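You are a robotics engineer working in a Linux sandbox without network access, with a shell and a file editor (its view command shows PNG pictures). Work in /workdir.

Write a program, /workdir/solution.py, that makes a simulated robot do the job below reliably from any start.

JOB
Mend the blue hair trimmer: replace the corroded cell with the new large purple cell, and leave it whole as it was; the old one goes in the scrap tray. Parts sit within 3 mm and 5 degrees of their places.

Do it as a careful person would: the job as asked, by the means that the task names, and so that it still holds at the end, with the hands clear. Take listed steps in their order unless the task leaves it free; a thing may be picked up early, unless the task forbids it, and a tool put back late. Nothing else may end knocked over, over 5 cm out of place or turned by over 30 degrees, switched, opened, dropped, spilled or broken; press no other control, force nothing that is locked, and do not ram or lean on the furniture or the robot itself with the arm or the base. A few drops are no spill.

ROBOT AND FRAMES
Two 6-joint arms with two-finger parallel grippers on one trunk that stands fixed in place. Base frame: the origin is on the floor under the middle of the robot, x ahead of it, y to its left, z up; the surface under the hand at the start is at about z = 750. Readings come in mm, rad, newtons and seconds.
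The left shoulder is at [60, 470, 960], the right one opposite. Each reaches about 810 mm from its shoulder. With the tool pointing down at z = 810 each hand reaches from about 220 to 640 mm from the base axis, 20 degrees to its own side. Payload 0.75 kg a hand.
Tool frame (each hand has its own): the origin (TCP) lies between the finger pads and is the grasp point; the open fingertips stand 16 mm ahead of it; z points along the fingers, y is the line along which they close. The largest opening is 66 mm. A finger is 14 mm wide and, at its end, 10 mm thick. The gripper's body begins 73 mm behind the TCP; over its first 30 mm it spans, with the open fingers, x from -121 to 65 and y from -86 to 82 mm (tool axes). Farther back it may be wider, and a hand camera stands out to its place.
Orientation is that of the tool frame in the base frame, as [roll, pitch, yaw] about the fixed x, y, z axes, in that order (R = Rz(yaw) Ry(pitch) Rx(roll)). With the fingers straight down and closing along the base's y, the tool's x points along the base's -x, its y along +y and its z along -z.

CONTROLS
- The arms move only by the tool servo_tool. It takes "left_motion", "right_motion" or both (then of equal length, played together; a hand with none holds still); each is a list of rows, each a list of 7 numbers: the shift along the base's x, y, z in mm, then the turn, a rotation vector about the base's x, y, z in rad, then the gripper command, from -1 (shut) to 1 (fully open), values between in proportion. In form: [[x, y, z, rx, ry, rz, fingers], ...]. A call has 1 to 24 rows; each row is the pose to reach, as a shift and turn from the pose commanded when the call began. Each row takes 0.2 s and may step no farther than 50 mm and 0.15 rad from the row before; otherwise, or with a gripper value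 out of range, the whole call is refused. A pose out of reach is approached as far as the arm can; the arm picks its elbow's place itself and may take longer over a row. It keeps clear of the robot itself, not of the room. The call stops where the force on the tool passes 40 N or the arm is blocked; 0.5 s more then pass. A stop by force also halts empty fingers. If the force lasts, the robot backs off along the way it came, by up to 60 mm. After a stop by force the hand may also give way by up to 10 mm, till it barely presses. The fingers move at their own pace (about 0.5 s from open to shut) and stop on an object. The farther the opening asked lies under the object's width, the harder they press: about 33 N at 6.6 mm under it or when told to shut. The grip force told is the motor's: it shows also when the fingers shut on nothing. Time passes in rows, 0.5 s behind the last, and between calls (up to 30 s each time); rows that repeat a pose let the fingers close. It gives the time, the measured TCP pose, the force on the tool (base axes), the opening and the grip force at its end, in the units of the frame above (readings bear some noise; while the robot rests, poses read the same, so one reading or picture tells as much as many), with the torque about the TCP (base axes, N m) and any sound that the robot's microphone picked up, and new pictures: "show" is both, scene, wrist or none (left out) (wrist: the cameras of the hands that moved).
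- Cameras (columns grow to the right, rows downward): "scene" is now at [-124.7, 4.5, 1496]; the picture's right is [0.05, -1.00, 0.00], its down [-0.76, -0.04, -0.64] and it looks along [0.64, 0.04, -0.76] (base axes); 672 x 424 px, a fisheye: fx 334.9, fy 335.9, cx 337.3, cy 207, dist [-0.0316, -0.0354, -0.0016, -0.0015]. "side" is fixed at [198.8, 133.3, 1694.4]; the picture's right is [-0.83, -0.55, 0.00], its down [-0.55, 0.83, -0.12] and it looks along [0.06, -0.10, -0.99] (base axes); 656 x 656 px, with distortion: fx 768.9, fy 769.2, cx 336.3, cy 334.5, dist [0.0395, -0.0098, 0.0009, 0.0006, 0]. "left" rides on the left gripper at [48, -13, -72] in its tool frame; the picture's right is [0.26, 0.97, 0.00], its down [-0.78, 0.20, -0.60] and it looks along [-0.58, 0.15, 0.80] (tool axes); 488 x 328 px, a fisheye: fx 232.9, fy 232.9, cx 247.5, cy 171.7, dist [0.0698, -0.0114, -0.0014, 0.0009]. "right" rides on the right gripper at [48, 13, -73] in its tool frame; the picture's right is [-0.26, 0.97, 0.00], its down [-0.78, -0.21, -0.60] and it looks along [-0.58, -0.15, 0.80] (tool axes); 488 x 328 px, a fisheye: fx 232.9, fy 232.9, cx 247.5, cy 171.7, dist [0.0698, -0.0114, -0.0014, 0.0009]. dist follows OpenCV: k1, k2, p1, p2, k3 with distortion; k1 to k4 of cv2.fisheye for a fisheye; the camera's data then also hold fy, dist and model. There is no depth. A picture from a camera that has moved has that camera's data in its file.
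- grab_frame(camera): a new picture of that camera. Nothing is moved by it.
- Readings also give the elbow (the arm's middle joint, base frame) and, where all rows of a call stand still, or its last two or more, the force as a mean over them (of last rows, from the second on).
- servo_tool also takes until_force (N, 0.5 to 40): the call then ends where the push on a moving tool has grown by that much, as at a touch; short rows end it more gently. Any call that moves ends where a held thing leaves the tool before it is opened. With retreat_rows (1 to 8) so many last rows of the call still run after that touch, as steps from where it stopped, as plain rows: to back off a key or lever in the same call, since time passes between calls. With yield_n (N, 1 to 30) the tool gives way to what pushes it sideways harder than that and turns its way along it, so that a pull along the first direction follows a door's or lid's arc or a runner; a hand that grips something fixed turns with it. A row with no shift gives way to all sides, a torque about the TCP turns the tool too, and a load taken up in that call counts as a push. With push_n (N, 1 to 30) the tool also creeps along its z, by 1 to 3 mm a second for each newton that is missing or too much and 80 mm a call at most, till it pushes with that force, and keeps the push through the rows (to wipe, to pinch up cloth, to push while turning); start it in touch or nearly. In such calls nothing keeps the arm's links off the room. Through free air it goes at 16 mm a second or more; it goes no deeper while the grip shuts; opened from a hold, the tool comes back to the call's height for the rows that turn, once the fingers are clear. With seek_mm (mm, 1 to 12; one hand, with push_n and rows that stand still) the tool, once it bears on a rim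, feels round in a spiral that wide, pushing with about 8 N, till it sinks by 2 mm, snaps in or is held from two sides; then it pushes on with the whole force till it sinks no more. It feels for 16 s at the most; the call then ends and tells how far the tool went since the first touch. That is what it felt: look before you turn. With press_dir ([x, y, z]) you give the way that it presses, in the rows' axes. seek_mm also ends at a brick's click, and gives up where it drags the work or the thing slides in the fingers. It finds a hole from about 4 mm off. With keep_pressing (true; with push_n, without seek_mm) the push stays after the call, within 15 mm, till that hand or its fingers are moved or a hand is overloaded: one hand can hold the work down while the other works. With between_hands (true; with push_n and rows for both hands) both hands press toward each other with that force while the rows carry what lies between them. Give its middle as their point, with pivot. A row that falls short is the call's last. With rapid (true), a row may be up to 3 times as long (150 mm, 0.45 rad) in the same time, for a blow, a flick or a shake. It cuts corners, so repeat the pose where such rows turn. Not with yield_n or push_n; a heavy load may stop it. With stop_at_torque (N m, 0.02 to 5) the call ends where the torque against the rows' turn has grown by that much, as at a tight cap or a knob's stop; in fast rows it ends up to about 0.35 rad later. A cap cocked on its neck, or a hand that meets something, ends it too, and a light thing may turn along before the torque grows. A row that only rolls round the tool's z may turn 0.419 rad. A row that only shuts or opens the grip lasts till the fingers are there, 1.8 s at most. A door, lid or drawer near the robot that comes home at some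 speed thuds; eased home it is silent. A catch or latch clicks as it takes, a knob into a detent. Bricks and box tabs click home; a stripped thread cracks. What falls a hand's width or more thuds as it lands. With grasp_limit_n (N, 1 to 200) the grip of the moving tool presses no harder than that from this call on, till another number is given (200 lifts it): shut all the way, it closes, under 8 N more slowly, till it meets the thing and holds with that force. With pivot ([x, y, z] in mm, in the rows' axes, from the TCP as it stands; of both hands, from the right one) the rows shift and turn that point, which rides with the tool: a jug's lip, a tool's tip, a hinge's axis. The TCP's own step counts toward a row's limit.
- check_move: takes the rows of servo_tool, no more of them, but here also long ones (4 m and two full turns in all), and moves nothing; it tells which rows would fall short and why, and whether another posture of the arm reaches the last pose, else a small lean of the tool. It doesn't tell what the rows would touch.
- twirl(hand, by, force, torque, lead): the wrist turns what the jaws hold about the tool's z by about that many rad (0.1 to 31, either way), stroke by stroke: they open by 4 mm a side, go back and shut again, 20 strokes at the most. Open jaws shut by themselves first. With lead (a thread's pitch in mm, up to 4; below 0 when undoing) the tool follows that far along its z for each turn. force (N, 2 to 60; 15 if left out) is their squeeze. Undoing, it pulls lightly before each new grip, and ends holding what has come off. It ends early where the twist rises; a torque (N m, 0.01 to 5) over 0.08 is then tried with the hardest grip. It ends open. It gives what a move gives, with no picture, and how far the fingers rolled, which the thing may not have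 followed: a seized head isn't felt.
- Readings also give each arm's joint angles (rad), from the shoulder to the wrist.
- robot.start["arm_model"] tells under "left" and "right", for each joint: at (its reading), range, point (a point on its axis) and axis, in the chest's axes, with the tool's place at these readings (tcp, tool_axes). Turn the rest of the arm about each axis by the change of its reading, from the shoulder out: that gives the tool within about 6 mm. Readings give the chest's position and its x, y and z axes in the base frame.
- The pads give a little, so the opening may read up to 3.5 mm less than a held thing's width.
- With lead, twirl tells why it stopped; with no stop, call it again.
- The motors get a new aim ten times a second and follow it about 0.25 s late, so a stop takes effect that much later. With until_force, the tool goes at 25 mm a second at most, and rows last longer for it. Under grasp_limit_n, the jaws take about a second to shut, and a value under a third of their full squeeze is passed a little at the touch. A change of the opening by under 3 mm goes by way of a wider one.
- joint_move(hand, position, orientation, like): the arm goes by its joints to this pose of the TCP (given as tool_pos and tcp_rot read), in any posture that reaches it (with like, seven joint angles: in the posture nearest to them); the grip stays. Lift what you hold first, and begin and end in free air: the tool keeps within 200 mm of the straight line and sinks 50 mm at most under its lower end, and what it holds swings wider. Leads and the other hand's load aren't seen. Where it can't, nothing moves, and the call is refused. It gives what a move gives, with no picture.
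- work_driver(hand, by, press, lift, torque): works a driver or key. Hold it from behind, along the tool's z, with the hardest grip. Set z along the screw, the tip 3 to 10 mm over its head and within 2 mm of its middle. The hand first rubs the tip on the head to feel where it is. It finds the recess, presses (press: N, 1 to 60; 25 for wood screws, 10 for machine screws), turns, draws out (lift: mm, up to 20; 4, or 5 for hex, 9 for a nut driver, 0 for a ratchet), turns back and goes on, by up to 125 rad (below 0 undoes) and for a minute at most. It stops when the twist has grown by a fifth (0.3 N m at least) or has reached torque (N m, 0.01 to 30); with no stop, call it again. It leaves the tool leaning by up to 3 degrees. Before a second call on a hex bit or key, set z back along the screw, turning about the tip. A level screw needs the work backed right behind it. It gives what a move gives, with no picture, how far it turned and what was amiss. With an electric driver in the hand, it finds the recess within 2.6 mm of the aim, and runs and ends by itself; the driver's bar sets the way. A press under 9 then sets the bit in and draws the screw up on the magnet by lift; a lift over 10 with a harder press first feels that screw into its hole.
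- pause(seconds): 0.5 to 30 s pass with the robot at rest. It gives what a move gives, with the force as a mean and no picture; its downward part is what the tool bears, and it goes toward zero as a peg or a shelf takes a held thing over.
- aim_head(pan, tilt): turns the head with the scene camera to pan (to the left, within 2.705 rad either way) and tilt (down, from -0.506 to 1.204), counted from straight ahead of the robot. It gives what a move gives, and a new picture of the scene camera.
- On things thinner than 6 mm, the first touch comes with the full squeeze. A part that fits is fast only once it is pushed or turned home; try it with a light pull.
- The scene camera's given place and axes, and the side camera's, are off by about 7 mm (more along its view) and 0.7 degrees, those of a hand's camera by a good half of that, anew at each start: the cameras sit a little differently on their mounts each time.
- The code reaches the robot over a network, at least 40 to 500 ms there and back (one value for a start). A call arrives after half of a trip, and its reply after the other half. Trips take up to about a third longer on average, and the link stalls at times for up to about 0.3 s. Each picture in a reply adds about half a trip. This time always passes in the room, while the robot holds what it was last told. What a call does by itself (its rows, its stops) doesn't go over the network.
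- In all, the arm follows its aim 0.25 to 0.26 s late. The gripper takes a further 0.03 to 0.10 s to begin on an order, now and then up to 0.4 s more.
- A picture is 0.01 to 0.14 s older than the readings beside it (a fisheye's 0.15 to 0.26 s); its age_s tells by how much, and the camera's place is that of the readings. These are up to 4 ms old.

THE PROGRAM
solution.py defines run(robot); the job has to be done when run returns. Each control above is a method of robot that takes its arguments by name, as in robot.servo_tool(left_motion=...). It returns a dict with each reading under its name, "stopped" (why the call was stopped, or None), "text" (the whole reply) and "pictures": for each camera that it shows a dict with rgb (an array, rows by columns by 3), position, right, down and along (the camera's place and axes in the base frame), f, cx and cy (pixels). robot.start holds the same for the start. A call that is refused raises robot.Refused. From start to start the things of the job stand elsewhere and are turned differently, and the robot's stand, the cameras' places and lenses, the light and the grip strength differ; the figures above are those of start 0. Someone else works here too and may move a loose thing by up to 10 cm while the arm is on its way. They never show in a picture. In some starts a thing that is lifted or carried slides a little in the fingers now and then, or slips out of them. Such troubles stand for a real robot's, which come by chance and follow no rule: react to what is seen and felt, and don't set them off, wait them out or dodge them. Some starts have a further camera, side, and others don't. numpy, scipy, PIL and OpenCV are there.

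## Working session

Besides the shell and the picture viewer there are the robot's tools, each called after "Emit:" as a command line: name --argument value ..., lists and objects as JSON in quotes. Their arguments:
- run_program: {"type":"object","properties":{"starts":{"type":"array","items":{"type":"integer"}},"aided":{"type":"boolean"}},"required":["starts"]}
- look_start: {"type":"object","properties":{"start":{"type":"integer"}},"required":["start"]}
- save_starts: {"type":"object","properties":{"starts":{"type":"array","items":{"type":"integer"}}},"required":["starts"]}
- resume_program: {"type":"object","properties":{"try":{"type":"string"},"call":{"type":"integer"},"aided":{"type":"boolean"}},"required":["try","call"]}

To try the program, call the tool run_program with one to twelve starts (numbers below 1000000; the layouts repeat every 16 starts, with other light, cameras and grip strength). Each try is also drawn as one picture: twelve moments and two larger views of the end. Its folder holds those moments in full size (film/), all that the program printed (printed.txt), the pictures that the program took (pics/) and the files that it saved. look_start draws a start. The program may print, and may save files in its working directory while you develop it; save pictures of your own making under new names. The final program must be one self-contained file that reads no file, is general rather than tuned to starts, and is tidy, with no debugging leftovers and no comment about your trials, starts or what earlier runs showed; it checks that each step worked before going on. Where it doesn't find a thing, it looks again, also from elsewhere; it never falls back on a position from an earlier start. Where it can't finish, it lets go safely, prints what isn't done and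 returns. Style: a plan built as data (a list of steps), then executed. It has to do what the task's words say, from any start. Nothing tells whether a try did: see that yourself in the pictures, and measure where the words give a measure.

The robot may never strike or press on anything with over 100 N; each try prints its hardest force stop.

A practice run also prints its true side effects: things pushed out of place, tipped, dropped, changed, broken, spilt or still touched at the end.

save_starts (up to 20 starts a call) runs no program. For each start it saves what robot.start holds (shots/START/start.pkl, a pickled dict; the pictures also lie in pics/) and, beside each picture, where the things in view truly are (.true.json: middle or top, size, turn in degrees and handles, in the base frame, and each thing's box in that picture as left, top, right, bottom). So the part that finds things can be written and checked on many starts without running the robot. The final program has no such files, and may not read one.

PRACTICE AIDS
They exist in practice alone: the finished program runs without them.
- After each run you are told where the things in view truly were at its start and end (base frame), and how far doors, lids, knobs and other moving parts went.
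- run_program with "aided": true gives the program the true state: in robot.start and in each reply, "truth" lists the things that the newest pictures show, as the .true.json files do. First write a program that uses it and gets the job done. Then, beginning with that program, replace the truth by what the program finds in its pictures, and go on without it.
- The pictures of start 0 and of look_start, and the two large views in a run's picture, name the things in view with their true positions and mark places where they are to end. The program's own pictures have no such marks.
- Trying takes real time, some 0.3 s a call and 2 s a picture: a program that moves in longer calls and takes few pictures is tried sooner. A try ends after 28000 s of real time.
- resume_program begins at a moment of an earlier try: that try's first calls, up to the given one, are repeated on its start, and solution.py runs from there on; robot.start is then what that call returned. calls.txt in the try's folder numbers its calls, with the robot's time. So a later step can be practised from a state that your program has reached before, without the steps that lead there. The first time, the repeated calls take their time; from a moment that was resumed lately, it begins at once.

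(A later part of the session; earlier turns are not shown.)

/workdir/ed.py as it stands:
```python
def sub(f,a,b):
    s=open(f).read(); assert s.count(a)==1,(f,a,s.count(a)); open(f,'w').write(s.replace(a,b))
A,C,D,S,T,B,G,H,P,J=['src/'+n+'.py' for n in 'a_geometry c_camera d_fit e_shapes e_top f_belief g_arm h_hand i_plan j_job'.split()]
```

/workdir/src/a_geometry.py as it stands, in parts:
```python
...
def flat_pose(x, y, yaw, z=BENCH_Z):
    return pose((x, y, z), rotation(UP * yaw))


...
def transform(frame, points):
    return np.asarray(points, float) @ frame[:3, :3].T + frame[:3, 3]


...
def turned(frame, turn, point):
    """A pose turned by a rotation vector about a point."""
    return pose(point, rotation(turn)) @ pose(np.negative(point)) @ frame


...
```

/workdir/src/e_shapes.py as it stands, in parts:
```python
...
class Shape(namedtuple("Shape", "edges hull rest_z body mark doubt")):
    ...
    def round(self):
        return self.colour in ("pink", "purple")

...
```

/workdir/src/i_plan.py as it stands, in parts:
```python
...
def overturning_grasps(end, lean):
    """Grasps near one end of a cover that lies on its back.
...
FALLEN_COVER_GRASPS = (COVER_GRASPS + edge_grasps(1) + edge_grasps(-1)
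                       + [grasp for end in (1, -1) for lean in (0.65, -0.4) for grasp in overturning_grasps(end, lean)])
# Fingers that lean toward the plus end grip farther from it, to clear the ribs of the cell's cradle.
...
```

```bash
cd /workdir && cat src/h_hand.py src/g_arm.py
```

```text
# ---------------------------------------------------------------- hands

HOVER = 80.0
CARRY_HEIGHT = 45.0
EMPTY_WIDTH = 10.0
DRAG_FORCE = 9.0


# frame: the tool's pose in the thing's frame; opening: before closing; width: as read when holding;
# cost: how much less it is liked; roll: by how much the thing has to roll into the closing fingers;
# lay: the thing's pose as it is let go, in the frame of its goal; route: tool poses there that turn it over.
class Grasp(namedtuple("Grasp", "frame opening width cost roll lay route", defaults=(0.0, 0.0, pose(), ()))):
    @property
    def aim(self):
        """The tool's pose in the thing's frame before the fingers close."""
        return turned(self.frame, (self.roll, 0, 0), transform(self.frame, FINGERTIPS - (0, 0, 4)))


class Hand(Arm):
    """An arm with its camera and with what it holds."""

    def __init__(self, rig, side):
        super().__init__(rig, side)
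        self.given_mount = inverse(self.read_pose) @ View(rig.reply["pictures"][side]).pose
        self.mount, self.mount_samples = self.given_mount, []
        self.load = self.grasp = self.held = None
        outward = 1 if side == "left" else -1
        self.rest = tool_pose((270, 400 * outward, 960), -0.4 * outward)
        self.parked = False

    def send(self, commands):
        self.parked = False
        super().send(commands)
        if self.load and self.width < EMPTY_WIDTH:
            raise Failure(f"the {self.load.name} has slipped out of the fingers")

    def look(self, at_load=False):
        """A picture from the hand, with the camera's corrected pose and with what is in the way masked."""
        view = self.rig.picture(self.side)
        if self.width > 60 and len(self.mount_samples) < 7:
            self.measure_mount(view)
        view.pose = self.pose @ self.mount
        for hand in self.rig.hands:
            if apart(self.pose, hand.pose)[0] < 200:
                for finger in finger_solids(hand.width):
                    view.hide(finger, hand.pose)
        if self.load and not at_load:
            view.hide(Solid(self.load.shape.hull), self.pose @ self.held)
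        return view

    def measure_mount(self, view):
        """Where the camera really sits, from where it sees the fingertips."""
        result = best_fit(view, finger_edges(self.width), inverse(self.given_mount),
                          (4, 4, 4, 0.003, 0.003, 0.003), lattice((12, 9, 12), (1.5, 1.5, 1.5)))
        if result.share > 0.7:
            self.mount_samples.append(difference(self.given_mount, inverse(result.seen)))
            self.mount = moved(self.given_mount, np.median(self.mount_samples, axis=0))

    def match(self, view, thing, frame):
        """Fit a thing's shape to a picture near a pose."""
        tilt = self.rig.belief.tilt_doubt(self) + 0.015 + 0.1 * thing.askew
        roll = 0.001 if thing.shape.round else tilt
        shifts = lattice((20, 20, 18 if thing.askew else 6), (2, 2, 6))
        result = best_fit(view, thing.shape.edges, inverse(view.pose) @ frame, (20, 20, 8, roll, tilt, 0.1),
                          shifts, np.radians([-7, -3.5, 0, 3.5, 7]))
        return result._replace(share=0.0) if other_cell(view, thing.shape, result.seen) else result

    def find(self, thing, view=None):
        """Look for a thing where it was, then all over the picture. Finding it also corrects the readings."""
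        view = view or self.look()
        self.rig.belief.drift(self)
        best = self.match(view, thing, thing.pose)
        if best.share < 0.8 and (thing.shape.round or not thing.askew):
            for both in sightings(view, thing.shape, 2):
                for frame in both:
                    result = self.match(view, thing, frame)
                    best = result if result.share > best.share + 0.05 else best
        self.rig.note(self, view, thing, best)
        if best.share < 0.6:
            return False
        found = view.pose @ best.seen
        distance, turn = apart(thing.pose, found)
        if distance > 30 or turn > 0.25:
            thing.put(found)
        thing.lost = False
        self.rig.belief.update(self, thing, found, best.information)
        return True

    def study(self, thing):
        """Work out from three sides how the cover or the closed trimmer has fallen."""
        start, views = self.pose, []
        for angle in (0.45, -0.45, 0):
            tool = turned(start, thing.pose[:3, 0] * angle, thing.pose[:3, 3])
            if not angle or self.margin(tool) > 0.02:
                self.line(tool)
                views.append(self.look())
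        thing.put(fallen_pose(views, thing.shape, thing.pose))
        return self.find(thing, views[-1])

    def track(self, thing, tolerance, sure=True):
        """See that a thing still lies within so many mm of where it was taken to be."""
        before = thing.pose
        if not self.find(thing) and sure:
            thing.lost = True
            raise Failure(f"the {thing.name} isn't where it was")
        distance, turn = apart(before, thing.pose)
        if distance > tolerance or turn > 0.35:
            raise Moved(f"the {thing.name} lies elsewhere")

    def check_load(self):
        """Measure how the held thing sits in the fingers; False if that can't be made out."""
        view = self.look(at_load=True)
        roll = 0.001 if self.load.shape.round else 0.03
        result = best_fit(view, self.load.shape.edges, inverse(self.mount) @ self.held,
                          (10, 2, 6, roll, 0.15, 0.03), lattice((14, 2, 8), (2, 2, 2)))
        self.rig.note(self, view, self.load, result)
        if result.share >= 0.5:
            self.held = self.mount @ result.seen
        return result.share >= 0.5

    def confirm_load(self):
        if not self.check_load():
            raise Failure(f"the {self.load.name} doesn't sit in the fingers as it should")

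    def hover(self, target):
        """Go, open, from anywhere to a pose over the bench."""
        self.rise()
        self.grip(FULL_OPENING)
        self.swing(target)

    def rise(self):
        """Get clear of the things on the bench: up, then back along the fingers."""
        lacking = BENCH_Z + 52 - self.pose[2, 3]
        if lacking > 3:
            self.line(drawn_up(self.pose, lacking), step=8)
        lacking = BENCH_Z + 90 - self.pose[2, 3]
        if lacking > 10 and self.margin(backed(self.pose, lacking + 10)) > 0:
            self.line(backed(self.pose, lacking + 10))

    def park(self):
        if not self.parked:
            if self.pose[2, 3] < BENCH_Z + 140:
                self.hover(self.rest)
            self.jump(self.rest)
            self.parked = True

    def approach(self, thing, frame, opening):
        """Bring the tool to a pose in a thing's frame, looking at the thing all the way down."""
        self.hover(backed(thing.pose @ frame, HOVER))
        self.track(thing, 35)
        self.grip(opening)
        self.line(drawn_up(thing.pose @ frame, 30))
        self.track(thing, 15)
        self.line(drawn_up(thing.pose @ frame, 24))
        self.settle(drawn_up(thing.pose @ frame, 22))
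        self.line(thing.pose @ frame, step=6)

    def take(self, thing, grasp):
        """Close the fingers on a thing."""
        self.approach(thing, grasp.aim, grasp.opening)
        self.track(thing, 8, sure=False)
        self.settle(thing.pose @ grasp.aim)
        self.rig.tell(self, "at grasp", thing.pose @ grasp.aim)
        if abs(self.pose[2, 3] - (thing.pose @ grasp.aim)[2, 3]) > 3 + 2 * thing.askew:
            raise Failure(f"the fingers don't get round the {thing.name}")
        self.grip(0)
        self.rig.tell(self, "gripped", thing.pose @ grasp.aim)
        if abs(self.width - grasp.width) > 2.5:
            thing.lost = True
            raise Failure(f"the fingers didn't close on the {thing.name}")
        thing.put(thing.pose, 4)

    def adopt(self, thing, grasp):
        """From now on a thing goes with the fingers."""
        self.load, self.grasp, self.held, thing.pose = thing, grasp, inverse(grasp.frame), None

    def pick_up(self, thing, grasp):
        self.take(thing, grasp)
        self.adopt(thing, grasp)
        self.line(raised(self.pose, CARRY_HEIGHT), step=10)
        self.check_load()

    def carry(self, place):
        """Take the held thing to a pose, keeping it level."""
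        path = self.level_path(self.pose, place @ inverse(self.held))
        if path is None:
            raise Failure(f"the {self.load.name} can't be carried there")
        self.follow(path)

    def sight(self, target, places):
        """Carry the held thing to places in the frame of another thing, and see from there where that lies."""
        for _ in range(3):
            before, seen = target.pose, False
            for place in places:
                if self.margin(target.pose @ place @ inverse(self.held)) > 0.01:
                    self.carry(target.pose @ place)
                    seen |= self.find(target)
                if apart(before, target.pose)[0] > 30:
                    break
            else:
                if seen:
                    return
                break
        target.lost = True
        raise Failure(f"the {target.name} isn't where it was")

    def lower(self, place, heights, give):
        """Let the held thing down by steps until it falls behind by so many mm; gives its height over a pose."""
        target = place @ inverse(self.held)
        for height in heights:
            self.line(raised(target, height), step=8)
            self.rig.tell(self, f"lower {height}", target)
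            if self.pose[2, 3] - target[2, 3] - height > give:
                break
        return self.pose[2, 3] - target[2, 3]

    def push_home(self, most_force):
        """Press down harder and harder, until a step past the snap or up to so many newtons."""
        for _ in range(most_force // 4):
            snapped = self.rig.snapped
            self.press(4)
            self.rig.tell(self, "press", self.pose)
            if snapped:
                break

    def let_go(self, clearance=12.0):
        """Stop pressing, open by so many mm, and rise."""
        self.load = None
        self.relax()
        self.grip(min(max(self.opening, self.width + clearance), FULL_OPENING))
        self.rise()

    def put_down(self, goal, askew=False):
        """Set the held thing down at a pose, and see it lie there."""
        if self.grasp.route:
            return self.turn_over(goal)
        thing, place = self.load, goal @ self.grasp.lay
        self.carry(raised(place, CARRY_HEIGHT))
        measured = self.check_load()
        heights = (14, 7, 3, -1, -5, -9, -13)
        if self.lower(place, heights if measured else (35, 28, 21) + heights, 3) > 11 and measured:
            self.line(raised(place @ inverse(self.held), CARRY_HEIGHT))
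            self.rig.taken.append(place[:2, 3])
            raise Failure(f"something is in the way of the {thing.name}")
        thing.lost = not measured or not level(thing.shape, place)
        thing.askew = askew or thing.lost
        thing.put(place, 5)
        self.let_go()
        if not thing.lost:
            self.track(thing, 50)

    def turn_over(self, goal):
        """Lead the held cover along the route that lays it the other way up."""
        thing, tools = self.load, [goal @ tool for tool in self.grasp.route]
        self.carry(tools[0] @ self.held)
        self.follow(tools[1:])
        self.rig.tell(self, "turned over", tools[-1])
        thing.askew = thing.lost = True
        thing.put(goal)
        self.let_go()

    def drag(self, thing, touch, way):
        """Slide a thing along the bench under the shut fingertips."""
        self.approach(thing, touch, 0)
        thing.lost = True
        self.press(DRAG_FORCE)
        self.send([shifted(self.command, way * share) for share in np.linspace(0, 1, int(norm(way) / 4) + 2)])
        self.rig.tell(self, "dragged", shifted(thing.pose @ touch, way))
        self.let_go()
        thing.put(shifted(thing.pose, way))


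class Rig:
    """The robot and its latest readings. `snapped`: whether a part has been heard to snap in."""

    def __init__(self, robot):
        self.robot = robot
        self.reply = robot.start
        self.snapped = False
        self.taken = []
        self.belief = Belief()
        self.hands = [Hand(self, "left"), Hand(self, "right")]

    def call(self, name, **arguments):
        self.reply = self.listen(getattr(self.robot, name)(**arguments))
        return self.reply

    def picture(self, camera):
        return View(self.listen(self.robot.grab_frame(camera=camera))["pictures"][camera])

    def listen(self, reply):
        self.snapped |= "snap" in str(reply.get("heard"))
        return reply

    def note(self, *details):
        pass

    def tell(self, *details):
        pass


# ---------------------------------------------------------------- arms

# Joint friction and sag: how far the command leads a joint (rad) when it moves one way or the other.
LEAD_RISING = np.array([0.001, -0.005, 0.001, 0.005, 0.002, 0.001])
LEAD_FALLING = np.array([-0.001, -0.035, -0.014, -0.003, -0.005, -0.001])
JOINT_STIFFNESS = np.array([34.0, 205.0, 175.0, 8.0, 29.0, 8.0])
FULL_OPENING = 66.0
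MAX_ROWS = 24
BEARING_FORCE = 14.0  # an upward force beyond what the joints' friction shows


class Arm:
    """One arm. Poses are true ones: the readings, corrected by what its camera has seen."""

    def __init__(self, rig, side):
        self.rig, self.side = rig, side
        self.kinematics = Kinematics(rig.reply, side)
        self.command = self.read_pose
        self.opening = FULL_OPENING
        self.offset, self.turn = np.zeros(3), np.eye(3)
        self.states = rig.belief.extend(self, [5] * 3 + [0.04] * 3)
        self.last_look = self.read_pose

    def reading(self, name):
        return self.rig.reply[f"{self.side}_{name}"]

    @property
    def read_pose(self):
        return pose(self.reading("tool_pos"), Rotation.from_euler("xyz", self.reading("tcp_rot")).as_matrix())

    @property
    def pose(self):
        read = self.read_pose
        return pose(read[:3, 3] + self.offset, self.turn @ read[:3, :3])

    @property
    def width(self):
        return self.reading("width")

    def correct(self, change):
        self.offset, self.turn = self.offset + change[:3], rotation(change[3:]) @ self.turn

    def as_read(self, frame):
        return pose(frame[:3, 3] - self.offset, self.turn.T @ frame[:3, :3])

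    def margin(self, frame):
        return self.kinematics.margin(self.as_read(frame))

    def send(self, commands):
        """Play commanded poses."""
        fingers = float(np.clip(2 * self.opening / FULL_OPENING - 1, -1, 1))
        for first in range(0, len(commands), MAX_ROWS):
            part = commands[first:first + MAX_ROWS]
            rows = [[*map(float, difference(self.command, frame)), fingers] for frame in part]
            reply = self.rig.call("servo_tool", **{self.side + "_motion": rows})
            self.command = part[-1]
            if reply["stopped"] or "out of reach" in reply["text"]:
                for arm in self.rig.hands if reply["stopped"] else [self]:
                    arm.command = arm.read_pose
                raise Failure(reply["stopped"] or f"the {self.side} arm fell short")

    def lead(self):
        """How far the command is ahead of each joint now."""
        return self.kinematics.joints(self.command) - self.kinematics.joints(self.read_pose)

    def follow(self, path):
        """Pass through poses, commanding each joint ahead by what its friction takes."""
        before, lead = self.kinematics.joints(self.read_pose), self.lead()
        commands = [self.command]
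        for frame in path:
            q = self.kinematics.joints(self.as_read(frame))
            rising, falling = q - before > 0.002, q - before < -0.002
            lead = np.where(rising, LEAD_RISING, np.where(falling, LEAD_FALLING, lead))
            before = np.where(rising | falling, q, before)
            change = difference(commands[-1], self.kinematics.forward(q + lead))
            count = math.ceil(max(norm(change[:3]) / 45, norm(change[3:]) / 0.14, 1))
            commands += [moved(commands[-1], change * (i + 1) / count) for i in range(count)]
        self.send(commands[1:] + commands[-1:])

    def line(self, target, step=20.0):
        start = self.pose
        change = difference(start, target)
        count = math.ceil(max(norm(change[:3]) / step, norm(change[3:]) / 0.07, 1))
        self.follow([moved(start, change * (i + 1) / count) for i in range(count)])

    def swing(self, target):
        """Long move by the joints, in an arch over the straight line."""
        start = self.pose
        first, last = (self.kinematics.joints(self.as_read(frame)) for frame in (start, target))
        arch = min(0.3 * norm(target[:3, 3] - start[:3, 3]), 50)
        path = [start]
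        for share in np.linspace(0, 1, 201):
            read = self.kinematics.forward(first + (last - first) * share)
            frame = pose(read[:3, 3] + self.offset, self.turn @ read[:3, :3])
            height = start[2, 3] + (target[2, 3] - start[2, 3]) * share + 4 * arch * share * (1 - share)
            lifted = raised(frame, max(height - frame[2, 3], 0))
            frame = lifted if self.margin(lifted) > 0 else frame
            change = difference(path[-1], frame)
            if norm(change[:3]) > 24 or norm(change[3:]) > 0.1 or share == 1:
                path.append(frame)
        self.follow(path[1:])

    def level_path(self, start, end):
        """A path that keeps a held thing level, or None if the arm can't follow any."""
        return next((path for path in level_paths(start, end) if min(map(self.margin, path)) > 0), None)

    def settle(self, target):
        """Creep onto a pose that is already near: a joint that has stuck short is led a little more."""
        for _ in range(4):
            miss = difference(self.pose, target)
            if norm(miss[:3]) < 0.7 and norm(miss[3:]) < 0.009:
                return
            if miss[2] < -1 and self.reading("force")[2] > BEARING_FORCE:
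                return self.relax()
            q, lead = self.kinematics.joints(self.as_read(target)), self.lead()
            way = q - self.kinematics.joints(self.read_pose)
            lead = np.where(way > 0.001, np.maximum(lead, LEAD_RISING - 0.002),
                            np.where(way < -0.001, np.minimum(lead, LEAD_FALLING + 0.002), lead))
            self.send([self.kinematics.forward(q + lead)] * 2)

    def wind_to(self, q):
        start = self.kinematics.joints(self.command)
        self.send([self.kinematics.forward(start + (q - start) * share) for share in (0.33, 0.67, 1, 1)])

    def press(self, force):
        """Press down harder by so many newtons, by winding up each joint by its share."""
        torques = self.kinematics.torques(self.kinematics.joints(self.read_pose), -UP * force)
        self.wind_to(self.kinematics.joints(self.command) + torques / JOINT_STIFFNESS)

    def relax(self):
        """Stay in place and stop pressing."""
        self.wind_to(self.kinematics.joints(self.read_pose) + (LEAD_RISING + LEAD_FALLING) / 2)

    def grip(self, opening):
        if opening != self.opening:
            self.opening = opening
            self.send([self.command] * 3)

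    def jump(self, target):
        """Move by joint_move, which also makes the commanded pose known."""
        read = self.as_read(target)
        self.rig.call("joint_move", hand=self.side, position=read[:3, 3].tolist(),
                      orientation=Rotation.from_matrix(read[:3, :3]).as_euler("xyz").tolist())
        self.command = read
```

```bash
cd /workdir && cat src/a_geometry.py && cat dev.py
```

```text
import itertools
import math
from collections import namedtuple

import cv2
import numpy as np
from scipy import linalg, ndimage, optimize
from scipy.interpolate import CubicSpline
from scipy.spatial.transform import Rotation

# ---------------------------------------------------------------- geometry

BENCH_Z = 750.0
UP = np.array([0.0, 0.0, 1.0])
TOOL_DOWN = np.diag([-1.0, 1.0, -1.0])
FINGERTIPS = np.array([3.7, 0.0, 16.4])


class Failure(Exception):
    """A step can't be done."""


class Moved(Failure):
    """A thing was found, but not where the plan took it to be."""


def rotation(vector):
    return Rotation.from_rotvec(np.asarray(vector, float)).as_matrix()


def rotation_vector(matrix):
    return Rotation.from_matrix(matrix).as_rotvec()


def wrap(angle):
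    return (angle + math.pi) % (2 * math.pi) - math.pi


def pose(position=(0, 0, 0), axes=None):
    result = np.eye(4)
    result[:3, 3] = position
    if axes is not None:
        result[:3, :3] = axes
    return result


def flat_pose(x, y, yaw, z=BENCH_Z):
    return pose((x, y, z), rotation(UP * yaw))


def tool_pose(position, heading, lean=0.0):
    """Fingers down, camera looking toward `heading`; a positive lean moves the wrist that way."""
    return pose(position, rotation(UP * heading) @ rotation((0, lean, 0)) @ TOOL_DOWN)


def fingertips_at(position, heading, lean):
    """Like `tool_pose`, for the fingers' ends instead of the grasp point."""
    return tool_pose(position, heading, lean) @ pose(-FINGERTIPS)


def inverse(frame):
    return pose(-frame[:3, :3].T @ frame[:3, 3], frame[:3, :3].T)


def transform(frame, points):
    return np.asarray(points, float) @ frame[:3, :3].T + frame[:3, 3]


def shifted(frame, shift):
    return pose(frame[:3, 3] + shift, frame[:3, :3])


def raised(frame, height):
    return shifted(frame, UP * height)


def backed(tool, distance):
    return tool @ pose((0, 0, -distance))


def drawn_up(tool, distance):
    """A tool pose moved upward, square to the line along which the fingers close."""
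    return shifted(tool, distance * unit(UP - tool[2, 1] * tool[:3, 1]))


def turned(frame, turn, point):
    """A pose turned by a rotation vector about a point."""
    return pose(point, rotation(turn)) @ pose(np.negative(point)) @ frame


def yaw_of(frame):
    return math.atan2(frame[1, 0], frame[0, 0])


def difference(start, end):
    """Shift and rotation vector that lead from one pose to the other, in the outer frame."""
    return np.r_[end[:3, 3] - start[:3, 3], rotation_vector(end[:3, :3] @ start[:3, :3].T)]


def moved(frame, change):
    return pose(frame[:3, 3] + change[:3], rotation(change[3:]) @ frame[:3, :3])


def norm(vector):
    return float(np.linalg.norm(vector))


def unit(vectors):
    return vectors / (np.linalg.norm(vectors, axis=-1, keepdims=True) + 1e-12)


def apart(first, second):
    """Level distance and turn about the vertical between two poses."""
    return norm(second[:2, 3] - first[:2, 3]), abs(wrap(yaw_of(second) - yaw_of(first)))


def level_paths(start, end):
    """The two straight paths between tool poses that turn about the vertical: the short way round first."""
    short = wrap(yaw_of(end) - yaw_of(start))
    for turn in (short, short - math.copysign(2 * math.pi, short)):
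        rest = difference(pose(start[:3, 3], rotation(UP * turn) @ start[:3, :3]), end)
        count = math.ceil(max(norm(rest[:3]) / 18, (abs(turn) + norm(rest[3:])) / 0.08, 1))
        yield [moved(pose(start[:3, 3], rotation(UP * turn * share) @ start[:3, :3]), rest * share)
               for share in np.arange(1, count + 1) / count]


class Kinematics:
    """Closed-form model of one arm: base yaw, shoulder, elbow, forearm roll, wrist, tool roll."""

    HAND_CORNERS = np.array([(2, 66, -69), (2, -66, -69), (45, 0, -68), (-108, 0, -88), (-2, 35, -23), (-2, -35, -23)])
    TRUNK_EDGE = np.array([206, 839])  # the hand has to stay ahead of this x or above this z

    def __init__(self, start, hand):
        model = start["arm_model"][hand]
        points = np.array(model["point"]) + start["chest position"]
        tcp = np.array(model["tcp"]) + start["chest position"]
        self.shoulder = points[1]
        self.upper = norm(points[3] - points[1])
        self.fore = norm(points[5] - points[3])
        self.hand = norm(tcp - points[5])

    def forward(self, q):
        turn = rotation(UP * q[0])
        upper = turn @ rotation((0, q[1], 0))
        fore = upper @ rotation((0, q[2], 0))
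        axes = fore @ Rotation.from_euler("ZYZ", q[3:]).as_matrix()
        return pose(self.shoulder + self.upper * upper[:, 2] + self.fore * fore[:, 2]
                    + self.hand * axes[:, 2], axes)

    def joints(self, frame):
        x, y, z = frame[:3, 3] - self.hand * frame[:3, 2] - self.shoulder
        cosine = (x * x + y * y + z * z - self.upper ** 2 - self.fore ** 2) / (2 * self.upper * self.fore)
        if abs(cosine) >= 1:
            raise Failure("a pose is out of reach")
        elbow = math.acos(cosine)
        shoulder = math.atan2(math.hypot(x, y), z) - math.atan2(
            self.fore * math.sin(elbow), self.upper + self.fore * cosine)
        yaw = math.atan2(y, x)
        cy, sy, cp, sp = math.cos(yaw), math.sin(yaw), math.cos(shoulder + elbow), math.sin(shoulder + elbow)
        wrist = np.array([[cy * cp, sy * cp, -sp], [-sy, cy, 0], [cy * sp, sy * sp, cp]]) @ frame[:3, :3]
        return np.array([yaw, shoulder, elbow, math.atan2(wrist[1, 2], wrist[0, 2]),
                         math.atan2(math.hypot(wrist[0, 2], wrist[1, 2]), wrist[2, 2]),
                         math.atan2(wrist[2, 1], -wrist[2, 0])])

    def torques(self, q, force):
        """Joint torques (N m) with which the tool exerts a force (N)."""
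        here = self.forward(q)[:3, 3]
        return np.array([(self.forward(q + 1e-4 * axis)[:3, 3] - here) @ force for axis in np.eye(6)]) * 10

    def margin(self, frame):
        """How far (rad, or 100 mm) a pose keeps from the arm's limits and the trunk; below 0 it is unusable."""
        slack = self.upper + self.fore - 4 - norm(frame[:3, 3] - self.hand * frame[:3, 2] - self.shoulder)
        if slack < -3:
            return -1.0
        q = self.joints(frame)
        gap = (transform(frame, self.HAND_CORNERS)[:, ::2] - self.TRUNK_EDGE).max(1).min()
        return min(slack / 100, gap / 100, 1.38 - q[1], 2.6 - q[2], 1.9 - abs(q[3]), q[4] - 0.25, 2.12 - q[4],
                   2.97 - abs(q[5]))
import glob,pickle,sys,os,traceback,time
for _f in sorted(glob.glob('/workdir/src/*.py')): exec(compile(open(_f).read(),_f,'exec'),globals())
job_run=run
np.set_printoptions(precision=1,suppress=True,linewidth=190)
def _slim(r):
    if not r.get('pictures'): return r
    return {**r,'pictures':{c:{**p,'rgb':p['rgb'].astype(np.uint8)} for c,p in r['pictures'].items()}}
class Proxy:
    def __init__(s,r): s._r=r; s.start=r.start; s.Refused=r.Refused; s.log=[]; s.last=r.start
    def __getattr__(s,n):
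        def f(**k):
            r=getattr(s._r,n)(**k); s.log.append((n,k,r))
            if 't' in r: s.last=r
            if r.get('heard') or r.get('stopped') or 'out of reach' in r['text']:
                print(f'[{len(s.log)}] !! t={r.get("t")}',[x for x in r['text'].split('\n') if not x.startswith(('left_','right_','t:','chest','head')) and 'joints allow' not in x])
            return r
        return f
    def truth(s,name):
        for r in [l[2] for l in s.log[::-1]]+[s.start]:
            for t in r.get('truth') or []:
                if t['name']==name and 'centre' in t: return t
def tell(rig,arm,tag='',target=None):
    r=rig.reply; n=len(rig.robot.log)
    if tag=='plan':
        g=target.grasp; print(f"[{n}] plan {arm.side[0]} cost {target.cost:.1f} grasp {g.frame[:3,3]} axis {g.frame[:3,2]*10} roll {g.roll} goal {target.goal[:3,3]} {np.degrees(yaw_of(target.goal)):.0f}"); return
    e=difference(target,arm.pose); T=getattr(rig,'frame',None)
    ax=rotation(UP*(yaw_of(target)+math.pi))
    print(f"[{n}] {tag} {arm.side[0]} t={r['t']} e={e[:3]@ax} {np.degrees(e[3:])@ax} F={np.array(arm.reading('force'))@ax} w={arm.width} m={arm.margin(arm.pose):.2f}")
Rig.tell=tell
def harness(fn):
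    def run(robot):
        px=Proxy(robot); old=sys.stdout; sys.stdout=open('out.txt','w',buffering=1); err=None; t0=time.time()
        try: fn(px)
        except Exception: err=traceback.format_exc(); print(err)
        print('END calls',len(px.log),'t',px.last['t'],'real',round(time.time()-t0),'cpu',round(time.process_time()))
        sys.stdout=old
        pickle.dump((px.start,px.log),open('log.pkl','wb')); pickle.dump(NOTES,open('notes.pkl','wb'))
        L=open('out.txt').read().split('\n')
        print('\n'.join(l[:150] for l in L if l.startswith(('Trouble','Done','Not done','END'))))
        if err: print(err[-700:])
    return run
def overlay(v,feats,seen,s=2,im=None,gamma=0.6):
    if im is None: im=cv2.resize((255*(v.rgb/255)**gamma).astype(np.uint8),None,fx=s,fy=s,interpolation=cv2.INTER_CUBIC)
    P,N,T=edge_points(v,feats,seen)
    if len(P)==0: return im
    px=v.project(transform(seen,P)); o,w=match_edges(v,px,N,T,2.5)
    for p,oo,ww in zip(px,o,w):
        q=np.round(((p+.5)*s-.5)).astype(int); im[max(q[1],0):q[1]+2,max(q[0],0):q[0]+2]=(0,255,0) if ww>.2 and abs(oo)<1.2 else (255,0,0)
    return im
NOTES=[]
def shape_name(t): return 'closed' if t.shape is CLOSED else 'loaded' if t.shape is LOADED else 'empty' if t.shape is EMPTY else t.name.split()[0]
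def _note(rig,arm,view,thing,res):
    seen,share,count=res[:3]; nm=shape_name(thing)
    n=len(rig.robot.log); f=view.pose@seen
    if thing is arm.load:
        d=difference(np.eye(4),inverse(arm.held)@arm.mount@seen); print(f'[{n}] held {arm.side[0]} {nm} {share:.2f}/{count} d={d[:3]} {np.degrees(d[3:])} w={arm.width}')
    else:
        d=difference(np.eye(4),inverse(thing.pose)@f); print(f'[{n}] see {arm.side[0]} {nm} {share:.2f}/{count} at {f[:3,3]} {np.degrees(yaw_of(f)):.1f} d={d[:3]} {np.degrees(d[3:])} err={arm.offset} {np.degrees(rotation_vector(arm.turn))}')
    os.makedirs('ov',exist_ok=True); cv2.imwrite(f'ov/{n:03d}_{nm}.jpg',overlay(view,thing.shape.edges,seen)[...,::-1])
    NOTES.append(dict(n=n,hand=arm.side,name=nm,seen=seen,share=share,count=count,mount=arm.mount,vp=view.pose,hidden=np.packbits(view.hidden>0),held=thing is arm.load,prior=thing.pose))
Rig.note=_note
_attempt=Job.attempt
def attempt(job,step):
    robot=job.rig.robot; job.rig.robot=None; n=len(robot.log)
    shp=job.trimmer.shape; job.trimmer.shape=shape_name(job.trimmer)
    pickle.dump(job,open(f'ck_{step.__name__}.pkl','wb')); job.rig.robot=robot; job.trimmer.shape=shp
    print(f'STEP {step.__name__} log {n} t {job.rig.reply["t"]}')
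    return _attempt(job,step)
Job.attempt=attempt
def resume(px,path,stepname):
    job=pickle.load(open(f'/workdir/runs/{path}/ck_{stepname}.pkl','rb')); job.rig.robot=px; job.rig.reply={**job.rig.reply,**px.start}
    job.trimmer.shape={'closed':CLOSED,'loaded':LOADED,'empty':EMPTY}[job.trimmer.shape]
    names=[s.__name__ for _,s in PLAN]
    for name,step in PLAN[names.index(stepname):]:
        if not job.attempt(step): job.attempt(Job.clear_hands); print('Not done',name); return
    print('Done')
def commands_at(path,n):
    start,log=pickle.load(open(f'/workdir/runs/{path}/log.pkl','rb'))
    P=lambda r,s: pose(r[s+'_tool_pos'],Rotation.from_euler('xyz',r[s+'_tcp_rot']).as_matrix())
    c={s:P(start,s) for s in ('left','right')}; op={}
    for name,k,r in log[:n]:
        for s in c:
            if name=='servo_tool' and s+'_motion' in k: c[s]=moved(c[s],np.array(k[s+'_motion'][-1][:6])); op[s]=(k[s+'_motion'][-1][6]+1)*33
            if name=='joint_move' and k['hand']==s: c[s]=pose(k['position'],Rotation.from_euler('xyz',k['orientation']).as_matrix())
            if r.get('stopped'): c[s]=P(r,s)
    return c,op
def truth_line(px,tag,names=('purple','shell','cover')):
    r=px.grab_frame(camera='scene')
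    print('Done',tag,[(t['name'][6:12],t['centre'],t.get('yaw'),t.get('tilt')) for t in r.get('truth',[]) if any(k in t['name'] for k in names) and 'centre' in t])
def tru(px,name):
    t=px.truth(name)
    return f"{[int(v) for v in t['centre']]} y{t.get('yaw')} t{t.get('tilt')}" if t else '?'
def drop(hand,way):
    w=hand.width; g=lambda o: float(np.clip(2*o/66-1,-1,1))
    rows=[[*map(float,way*k),0,0,0,g(o)] for k,o in ((1,0),(2,w+10),(3,w+10),(3,w+10),(3,w+10))]
    r=hand.rig.call('servo_tool',**{hand.side+'_motion':rows}); hand.command=shifted(hand.command,way*3)
    if r['stopped']: hand.command=hand.read_pose
    load,hand.load=hand.load,None; hand.send([hand.command]*4); hand.load=load
def recover(job,step):
    for attempt in range(ATTEMPTS):
        try: job.clear_hands(); step(); return True
        except (Failure,job.rig.robot.Refused) as f: print(f'Trouble: {f}')
    return False
def drill_cover(px,count=8,flip=False):
    rng=np.random.default_rng(int(abs(px.start['left_tool_pos'][0]*1000))+SEED)
    job=Job(px); cover=job.cover; job.attempt(Job.survey); job.attempt(Job.take_cover_off)
    for i in range(count):
        off=flat_pose(rng.uniform(-60,60),rng.uniform(-50,50),rng.uniform(-0.4,0.4),0); a=rng.uniform(0,6.28); way=np.array([math.cos(a),math.sin(a),0])*12
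        try:
            job.need(job.trimmer); goal=job.trimmer.pose@off
            if cover.seated: job.pull_off(cover); hand=job.right
            else: hand=job.pick_up_for(cover,COVER_GRASPS,[(0,goal)]).hand
            hand.carry(raised(shifted(goal,-way*2.5),CARRY_HEIGHT)); drop(hand,way)
        except Failure as f: print('Trouble: drill',f)
        n=len(px.log); print(f'DROP {i} [{n}] off {off[:2,3]} -> {tru(px,"blue trimmer cover")} shell {tru(px,"large trimmer shell")}')
        ok=recover(job,lambda:job.lay_aside(cover))
        print(f'{"Done" if ok else "Not done"} {i} calls {len(px.log)-n} {tru(px,"blue trimmer cover")} seated {cover.seated}')
        if not ok: break
SEED=0
_tell=Rig.tell
def tell2(rig,arm,tag='',target=None):
    if tag=='plan':
        g=target.grasp; kind='over' if len(g.route) else 'edge' if g.lay[2,2]<0.99 else 'wide'
        print(f"[{len(rig.robot.log)}] plan {arm.side[0]} {kind} cost {target.cost:.1f} at {transform(g.frame,FINGERTIPS)} axis {g.frame[:3,2]*10} roll {g.roll} open {g.opening} goal {target.goal[:2,3]} {np.degrees(yaw_of(target.goal)):.0f}")
    else: _tell(rig,arm,tag,target)
Rig.tell=tell2
_study=Hand.study
def study(hand,thing):
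    ok=_study(hand,thing); print(f'[{len(hand.rig.robot.log)}] STUDY {ok} {transform(thing.pose,thing.shape.middle)} rpy {np.degrees(Rotation.from_matrix(thing.pose[:3,:3]).as_euler("xyz"))} true {tru(hand.rig.robot,"blue trimmer cover")}'); return ok
Hand.study=study
```

```bash
cd /workdir && cat > /tmp/e.py <<'EOF'
from ed import *
sub(P,"""                       + [grasp for end in (1, -1) for lean in (0.65, -0.4) for grasp in overturning_grasps(end, lean)])""",
"""                       + [grasp for end in (1, -1) for lean in (0.55, -0.7) for grasp in overturning_grasps(end, lean)])""")
EOF
PYTHONPATH=/workdir python /tmp/e.py && cat > /tmp/t.py <<'EOF'
import sys; sys.path.insert(0,'/workdir')
from dev import *
for end in (1,-1):
  for lean in (0.55,-0.7):
    g=overturning_grasps(end,lean)[0]
    onback=turned(flat_pose(0,0,0,750),(math.pi,0,0),(0,0,750+13.5))
    t=onback@g.frame
    print(end,lean,'pick',t[:3,3],t[:3,2],'body',transform(t,GRIPPER_BODY)[:,2]-750)
    for r in g.route[::8]:
        print('   ',r[:3,3],np.round(r[:3,2]*10,1),transform(r,GRIPPER_BODY)[:,2])
EOF
python /tmp/t.py; cat solution.py; cat src/e_top.py
```

```text
1 0.55 pick [ 79.7   0.  766.5] [-0.5 -0.  -0.9] body [ 23.1 111.2  78.8  78.8]
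    [-23.9  -0.  166.2] [ 5.2  0.  -8.5] [172.7 260.9 228.4 228.4]
    [-15.7  -0.  172.6] [-2.4  0.  -9.7] [279.  228.3 243.4 243.4]
    [ -5.3  -0.  171.2] [-8.6  0.  -5. ] [313.5 154.4 208.  208. ]
    [ -1.4  -0.  137.7] [-9.9  0.  -1.3] [265.   85.6 147.1 147.1]
    [ 36.2  -0.  114.7] [-8.9  0.  -4.5] [256.   91.8 147.2 147.2]
    [60.2 -0.  77.1] [-7.   0.  -7.1] [216.8  85.8 129.2 129.2]
    [67.1 -0.  30.4] [-4.3  0.  -9. ] [153.2  69.9  96.4  96.4]
1 -0.7 pick [ 75.7   0.  769.4] [-0.6 -0.  -0.8] body [156.6  35.3  75.3  75.3]
    [-19.9  -0.  169.1] [ 6.4  0.  -7.6] [306.3 185.  224.9 224.9]
    [-10.8  -0.  171.8] [ -1.   0. -10.] [240.  250.4 244.4 244.4]
    [ -2.5  -0.  167.2] [-7.8  0.  -6.3] [125.4 261.3 213.  213. ]
    [ -0.4  -0.  132.9] [-9.6  0.  -2.8] [ 41.5 212.6 153.  153. ]
    [ 38.7  -0.  110.4] [-8.2  0.  -5.7] [ 59.9 203.1 152.4 152.4]
    [64.  -0.  73.9] [-5.9  0.  -8.1] [ 69.7 169.4 133.1 133.1]
    [71.7 -0.  28.6] [-2.9  0.  -9.6] [ 71.3 116.4  98.6  98.6]
-1 0.55 pick [-53.7   0.  766.5] [ 0.5 -0.  -0.9] body [ 23.1 111.2  78.8  78.8]
    [ 54.   -0.  172.6] [-5.2  0.  -8.5] [179.1 267.2 234.8 234.8]
    [ 45.8  -0.  179. ] [ 2.4  0.  -9.7] [285.4 234.7 249.8 249.8]
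    [ 35.5  -0.  177.6] [ 8.6  0.  -5. ] [319.9 160.8 214.4 214.4]
    [ 31.5  -0.  144.1] [ 9.9  0.  -1.3] [271.4  92.  153.5 153.5]
    [ -8.2  -0.  119.5] [ 8.9  0.  -4.5] [260.8  96.6 152.1 152.1]
    [-33.7  -0.   79.7] [ 7.   0.  -7.1] [219.4  88.5 131.8 131.8]
    [-41.1  -0.   30.4] [ 4.3  0.  -9. ] [153.2  69.9  96.4  96.4]
-1 -0.7 pick [-49.7   0.  769.4] [ 0.6 -0.  -0.8] body [156.6  35.3  75.3  75.3]
    [ 50.   -0.  175.5] [-6.4  0.  -7.6] [312.7 191.4 231.3 231.3]
    [ 41.   -0.  178.2] [  1.   0. -10.] [246.4 256.8 250.8 250.8]
    [ 32.7  -0.  173.6] [ 7.8  0.  -6.3] [131.8 267.6 219.3 219.3]
    [ 30.5  -0.  139.3] [ 9.6  0.  -2.8] [ 47.9 219.  159.4 159.4]
    [-10.8  -0.  115.3] [ 8.2  0.  -5.7] [ 64.8 208.  157.3 157.3]
    [-37.5  -0.   76.5] [ 5.9  0.  -8.1] [ 72.4 172.  135.7 135.7]
    [-45.7  -0.   28.6] [ 2.9  0.  -9.6] [ 71.3 116.4  98.6  98.6]
import sys; sys.path.insert(0,'/workdir')
import dev
run=dev.harness(lambda px: dev.drill_cover(px,8))


# ---------------------------------------------------------------- searching the bench from above

MAP_STEP = 2.5
MAP_CORNER = np.array([170.0, -650.0])
MAP_POINTS = MAP_CORNER + MAP_STEP * np.moveaxis(np.mgrid[:220, :520], 0, -1)


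def top_view(view, z):
    """Log colours of the level plane at a height, on the map's grid, and where the picture shows it."""
    pixels = view.project(transform(inverse(view.pose), np.dstack([MAP_POINTS, np.full(MAP_POINTS.shape[:2], z)])))
    return np.log(view.sample(view.rgb, pixels) + 8), view.sample(np.float32(view.hidden == 0), pixels) > 0.99


def likeness(colour, logs, shown):
    """How much (0 to 1) each point of a top view has the named colour."""
    red, blue = logs[..., 0] - logs[..., 1], logs[..., 2] - logs[..., 1]
    magenta = np.clip(np.minimum(red, blue) / 0.2, 0, 1)
    bluish = np.clip((blue - red + 0.2) / 0.3, 0, 1)
    measures = {
        "blue": lambda: (blue - red) / 0.3 - magenta,
        "grey": lambda: np.maximum((blue - red + 0.22) / 0.18, magenta),
        "purple": lambda: magenta * bluish,
        "pink": lambda: magenta * (1.2 - bluish),
        "red": lambda: np.minimum((red - 0.45) / 0.25, (blue + 0.7 * red) / 0.2 - 0.5) - magenta,
        "white": lambda: (logs.min(2) - cv2.blur(logs.min(2), (15, 15))) / 0.3,
    }
    return np.float32(np.clip(measures[colour](), 0, 1) * shown)


def other_cell(view, shape, seen):
    """Whether what fits a cell's shape is the other cell: the two differ only in colour."""
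    if not shape.round:
        return False
    pixels = view.project(transform(seen, lattice((20, 4, 0), (4, 4, 1)) + (9, 0, 0)))
    return np.median(likeness(shape.colour, np.log(view.sample(view.rgb, pixels[None]) + 8), True)) < 0.5


def covered(points, first, last, half_width):
    """Which points, given in a thing's frame, lie on a rectangle along its x."""
    return (points[..., 0] >= first) & (points[..., 0] <= last) & (np.abs(points[..., 1]) <= half_width)


def sightings(view, shape, count=3):
    """Where a picture shows a shape's colours, the likeliest first: pairs of poses, one for each way round."""
    colour, first, last, half_width, height = shape.body
    logs, shown = top_view(view, shape.rest_z + height)
    body, half_length = likeness(colour, logs, shown), (last - first) / 2
    size = int(math.hypot(half_length + 15, half_width + 15) / MAP_STEP)
    offsets = MAP_STEP * np.moveaxis(np.mgrid[-size:size + 1, -size:size + 1], 0, -1)
    best, yaws = np.zeros_like(body), np.zeros_like(body)
    for yaw in np.radians(range(0, 180, 5)):
        points = offsets @ rotation(UP * yaw)[:2, :2]
        inner = covered(points, -half_length, half_length, half_width)
        around = (covered(points, -half_length - 14, half_length + 14, half_width + 14)
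                  & ~covered(points, -half_length - 4, half_length + 4, half_width + 4))
        kernel = np.float32(inner / inner.sum() - 1.5 * around / around.sum())
        score = cv2.filter2D(body, -1, kernel, borderType=cv2.BORDER_REPLICATE)
        yaws[score > best] = yaw
        best = np.maximum(best, score)

    def marked(frame):
        local = (MAP_POINTS - frame[:2, 3]) @ frame[:2, :2]
        return likeness(shape.mark[0], logs, shown)[covered(local, *shape.mark[1:])].sum() if shape.mark else 0

    found = []
    while len(found) < count and best.max() > 0.2:
        index = np.unravel_index(best.argmax(), best.shape)
        both = [flat_pose(*MAP_POINTS[index], yaws[index] + turn, shape.rest_z) @ pose((-(first + last) / 2, 0, 0))
                for turn in (0, math.pi)]
        found.append(sorted(both, key=marked, reverse=True))
        best[np.linalg.norm(MAP_POINTS - MAP_POINTS[index], axis=2) < half_length + 20] = 0
    return found


def fallen_pose(views, shape, guess):
    """The pose of the cover or the closed trimmer, whichever way up it lies, from several pictures of a hand.

    From starts all the way round, the cover's outline is moved onto the blue; the edges choose among the results.
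    """
    hull, blues = COVER.hull[::2] - COVER.middle, []
    for view in views:
        ratio = np.log((view.rgb[..., 2] + 8) / (view.rgb[..., 0] + 8))
        blue = np.clip((ratio - np.median(ratio[view.hidden > 0]) - 0.3) / 0.15, -1, 1)
        blues.append(cv2.morphologyEx(cv2.medianBlur(blue, 3), cv2.MORPH_CLOSE, np.ones((13, 13))) * (view.hidden == 0))
    scale = np.array([1, 1, 1, 0.01, 0.01, 0.01])

    def mismatch(change, start):
        total = 0.0
        for view, blue in zip(views, blues):
            pixels = view.project(transform(inverse(view.pose) @ moved(start, change * scale), hull))
            mask = cv2.fillConvexPoly(np.zeros_like(view.hidden), cv2.convexHull(np.int32(pixels + 0.5)), 1)
            total -= cv2.mean(blue, mask)[0] * cv2.countNonZero(mask)
        return total

    results = []
    for yaw, roll in itertools.product((0, math.pi), np.radians(range(0, 360, 45))):
        start = raised(guess, 10) @ pose(COVER.middle, rotation(UP * yaw) @ rotation((roll, 0, 0)))
        change = optimize.minimize(mismatch, np.zeros(6), (start,), "Nelder-Mead", options=dict(
            initial_simplex=12 * np.eye(7, 6), xatol=0.5, fatol=20, maxfev=400)).x
        frame = moved(start, change * scale) @ pose(-COVER.middle)
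        fits = [best_fit(view, shape.edges, inverse(view.pose) @ frame, (5, 5, 5, 0.15, 0.06, 0.05),
                         lattice((4, 4, 4), (2, 2, 2))) for view in views]
        results.append((sum(each.count * each.share for each in fits), views[-1].pose @ fits[-1].seen))
    return max(results, key=lambda result: result[0])[1]


def bare_bench(view):
    """The map's points that show bare bench: large, bright, even areas and the joints between them."""
    logs, shown = top_view(view, BENCH_Z + 4)
    logs = cv2.GaussianBlur(logs, (0, 0), 0.8)
    slope = np.hypot(*np.gradient(logs, axis=(0, 1))).max(2)
    warm = logs[..., 2] - logs[..., 0] < 0.05
    even = shown & warm & (slope < 0.035) & (logs[..., 1] > np.percentile(logs[shown, 1], 80) - 0.8)
    labels, _ = ndimage.label(ndimage.binary_opening(even, iterations=2))
    largest = np.argsort(-np.bincount(labels.ravel(), minlength=3)[1:])[:2] + 1
    gaps = [ndimage.distance_transform_edt(labels != label) if (labels == label).sum() > 2500
            else np.full(labels.shape, 99.0) for label in largest]
    bare = (np.minimum(*gaps) <= 2) | (gaps[0] + gaps[1] <= 11)
    specks, _ = ndimage.label(~bare)
    return bare | (np.bincount(specks.ravel())[specks] < 40)


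def at_points(grid, points):
    """A map's values at points."""
    index = np.clip(np.round((points[..., :2] - MAP_CORNER) / MAP_STEP).astype(int), 0, np.array(grid.shape) - 1)
    return grid[index[..., 0], index[..., 1]]


def footprint(thing, border=0.0):
    """The map's points that a thing stands over, or that lie within so many mm of it."""
    corners = (transform(thing.pose, thing.shape.hull)[:, :2] - MAP_CORNER) / MAP_STEP
    mask = np.zeros(MAP_POINTS.shape[:2], np.uint8)
    cv2.fillConvexPoly(mask, cv2.convexHull(np.int32(np.round(corners[:, ::-1]))), 1)
    return ndimage.distance_transform_edt(mask == 0) * MAP_STEP <= border


class Room:
    """How much free bench there is round each point: what is bare, less the given things and taken places."""

    def __init__(self, bare, things, taken):
        for point in taken:
            bare = bare & (np.linalg.norm(MAP_POINTS - point, axis=2) > 60)
        clear = np.ones_like(bare)
        for thing in things:
            clear &= ~footprint(thing)
        self.free, self.clear = (MAP_STEP * (ndimage.distance_transform_edt(mask) - ndimage.distance_transform_edt(~mask))
                                 for mask in (bare & clear, clear))

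    def spots(self, shape, near, shunned=None):
        """(cost, pose) of the free places for a shape that leave room to work on the thing `shunned`.

        Cheap ones are roomy, like the pose `near`, toward the middle of the bench, and reached over free bench.
        """
        low, high = shape.hull.min(0), shape.hull.max(0)
        free = np.where(footprint(shunned, high[1] + 33), 0, self.free) if shunned else self.free
        spine = np.linspace(low[0] + high[1], high[0] - high[1], 7)
        ways = lattice((400, 600, 0), (20, 20, 1))[:, :2]
        places, lengths = near[:2, 3] + ways, np.linalg.norm(ways, axis=1)
        passed = transform(near, np.outer(spine, (1, 0, 0)))[:, :2] + np.linspace(0, ways, 12)[:, :, None]
        costs = (lengths * (1 / 120 + (at_points(self.free, passed).min(2) < high[1]).mean(0) / 90)
                 + (np.maximum(np.abs(places[:, 1]) - 180, 0) / 60) ** 2)
        for turn in np.radians(range(-180, 180, 10)):
            axes = rotation(UP * (yaw_of(near) + turn))
            gaps = at_points(free, places[:, None] + spine[:, None] * axes[:2, 0]).min(1) - high[1]
            totals = costs + abs(turn) + (np.maximum(45 - gaps, 0) / 12) ** 2
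            for place, cost in zip(places[gaps > 8], totals[gaps > 8]):
                yield cost, pose((*place, shape.rest_z), axes)
```

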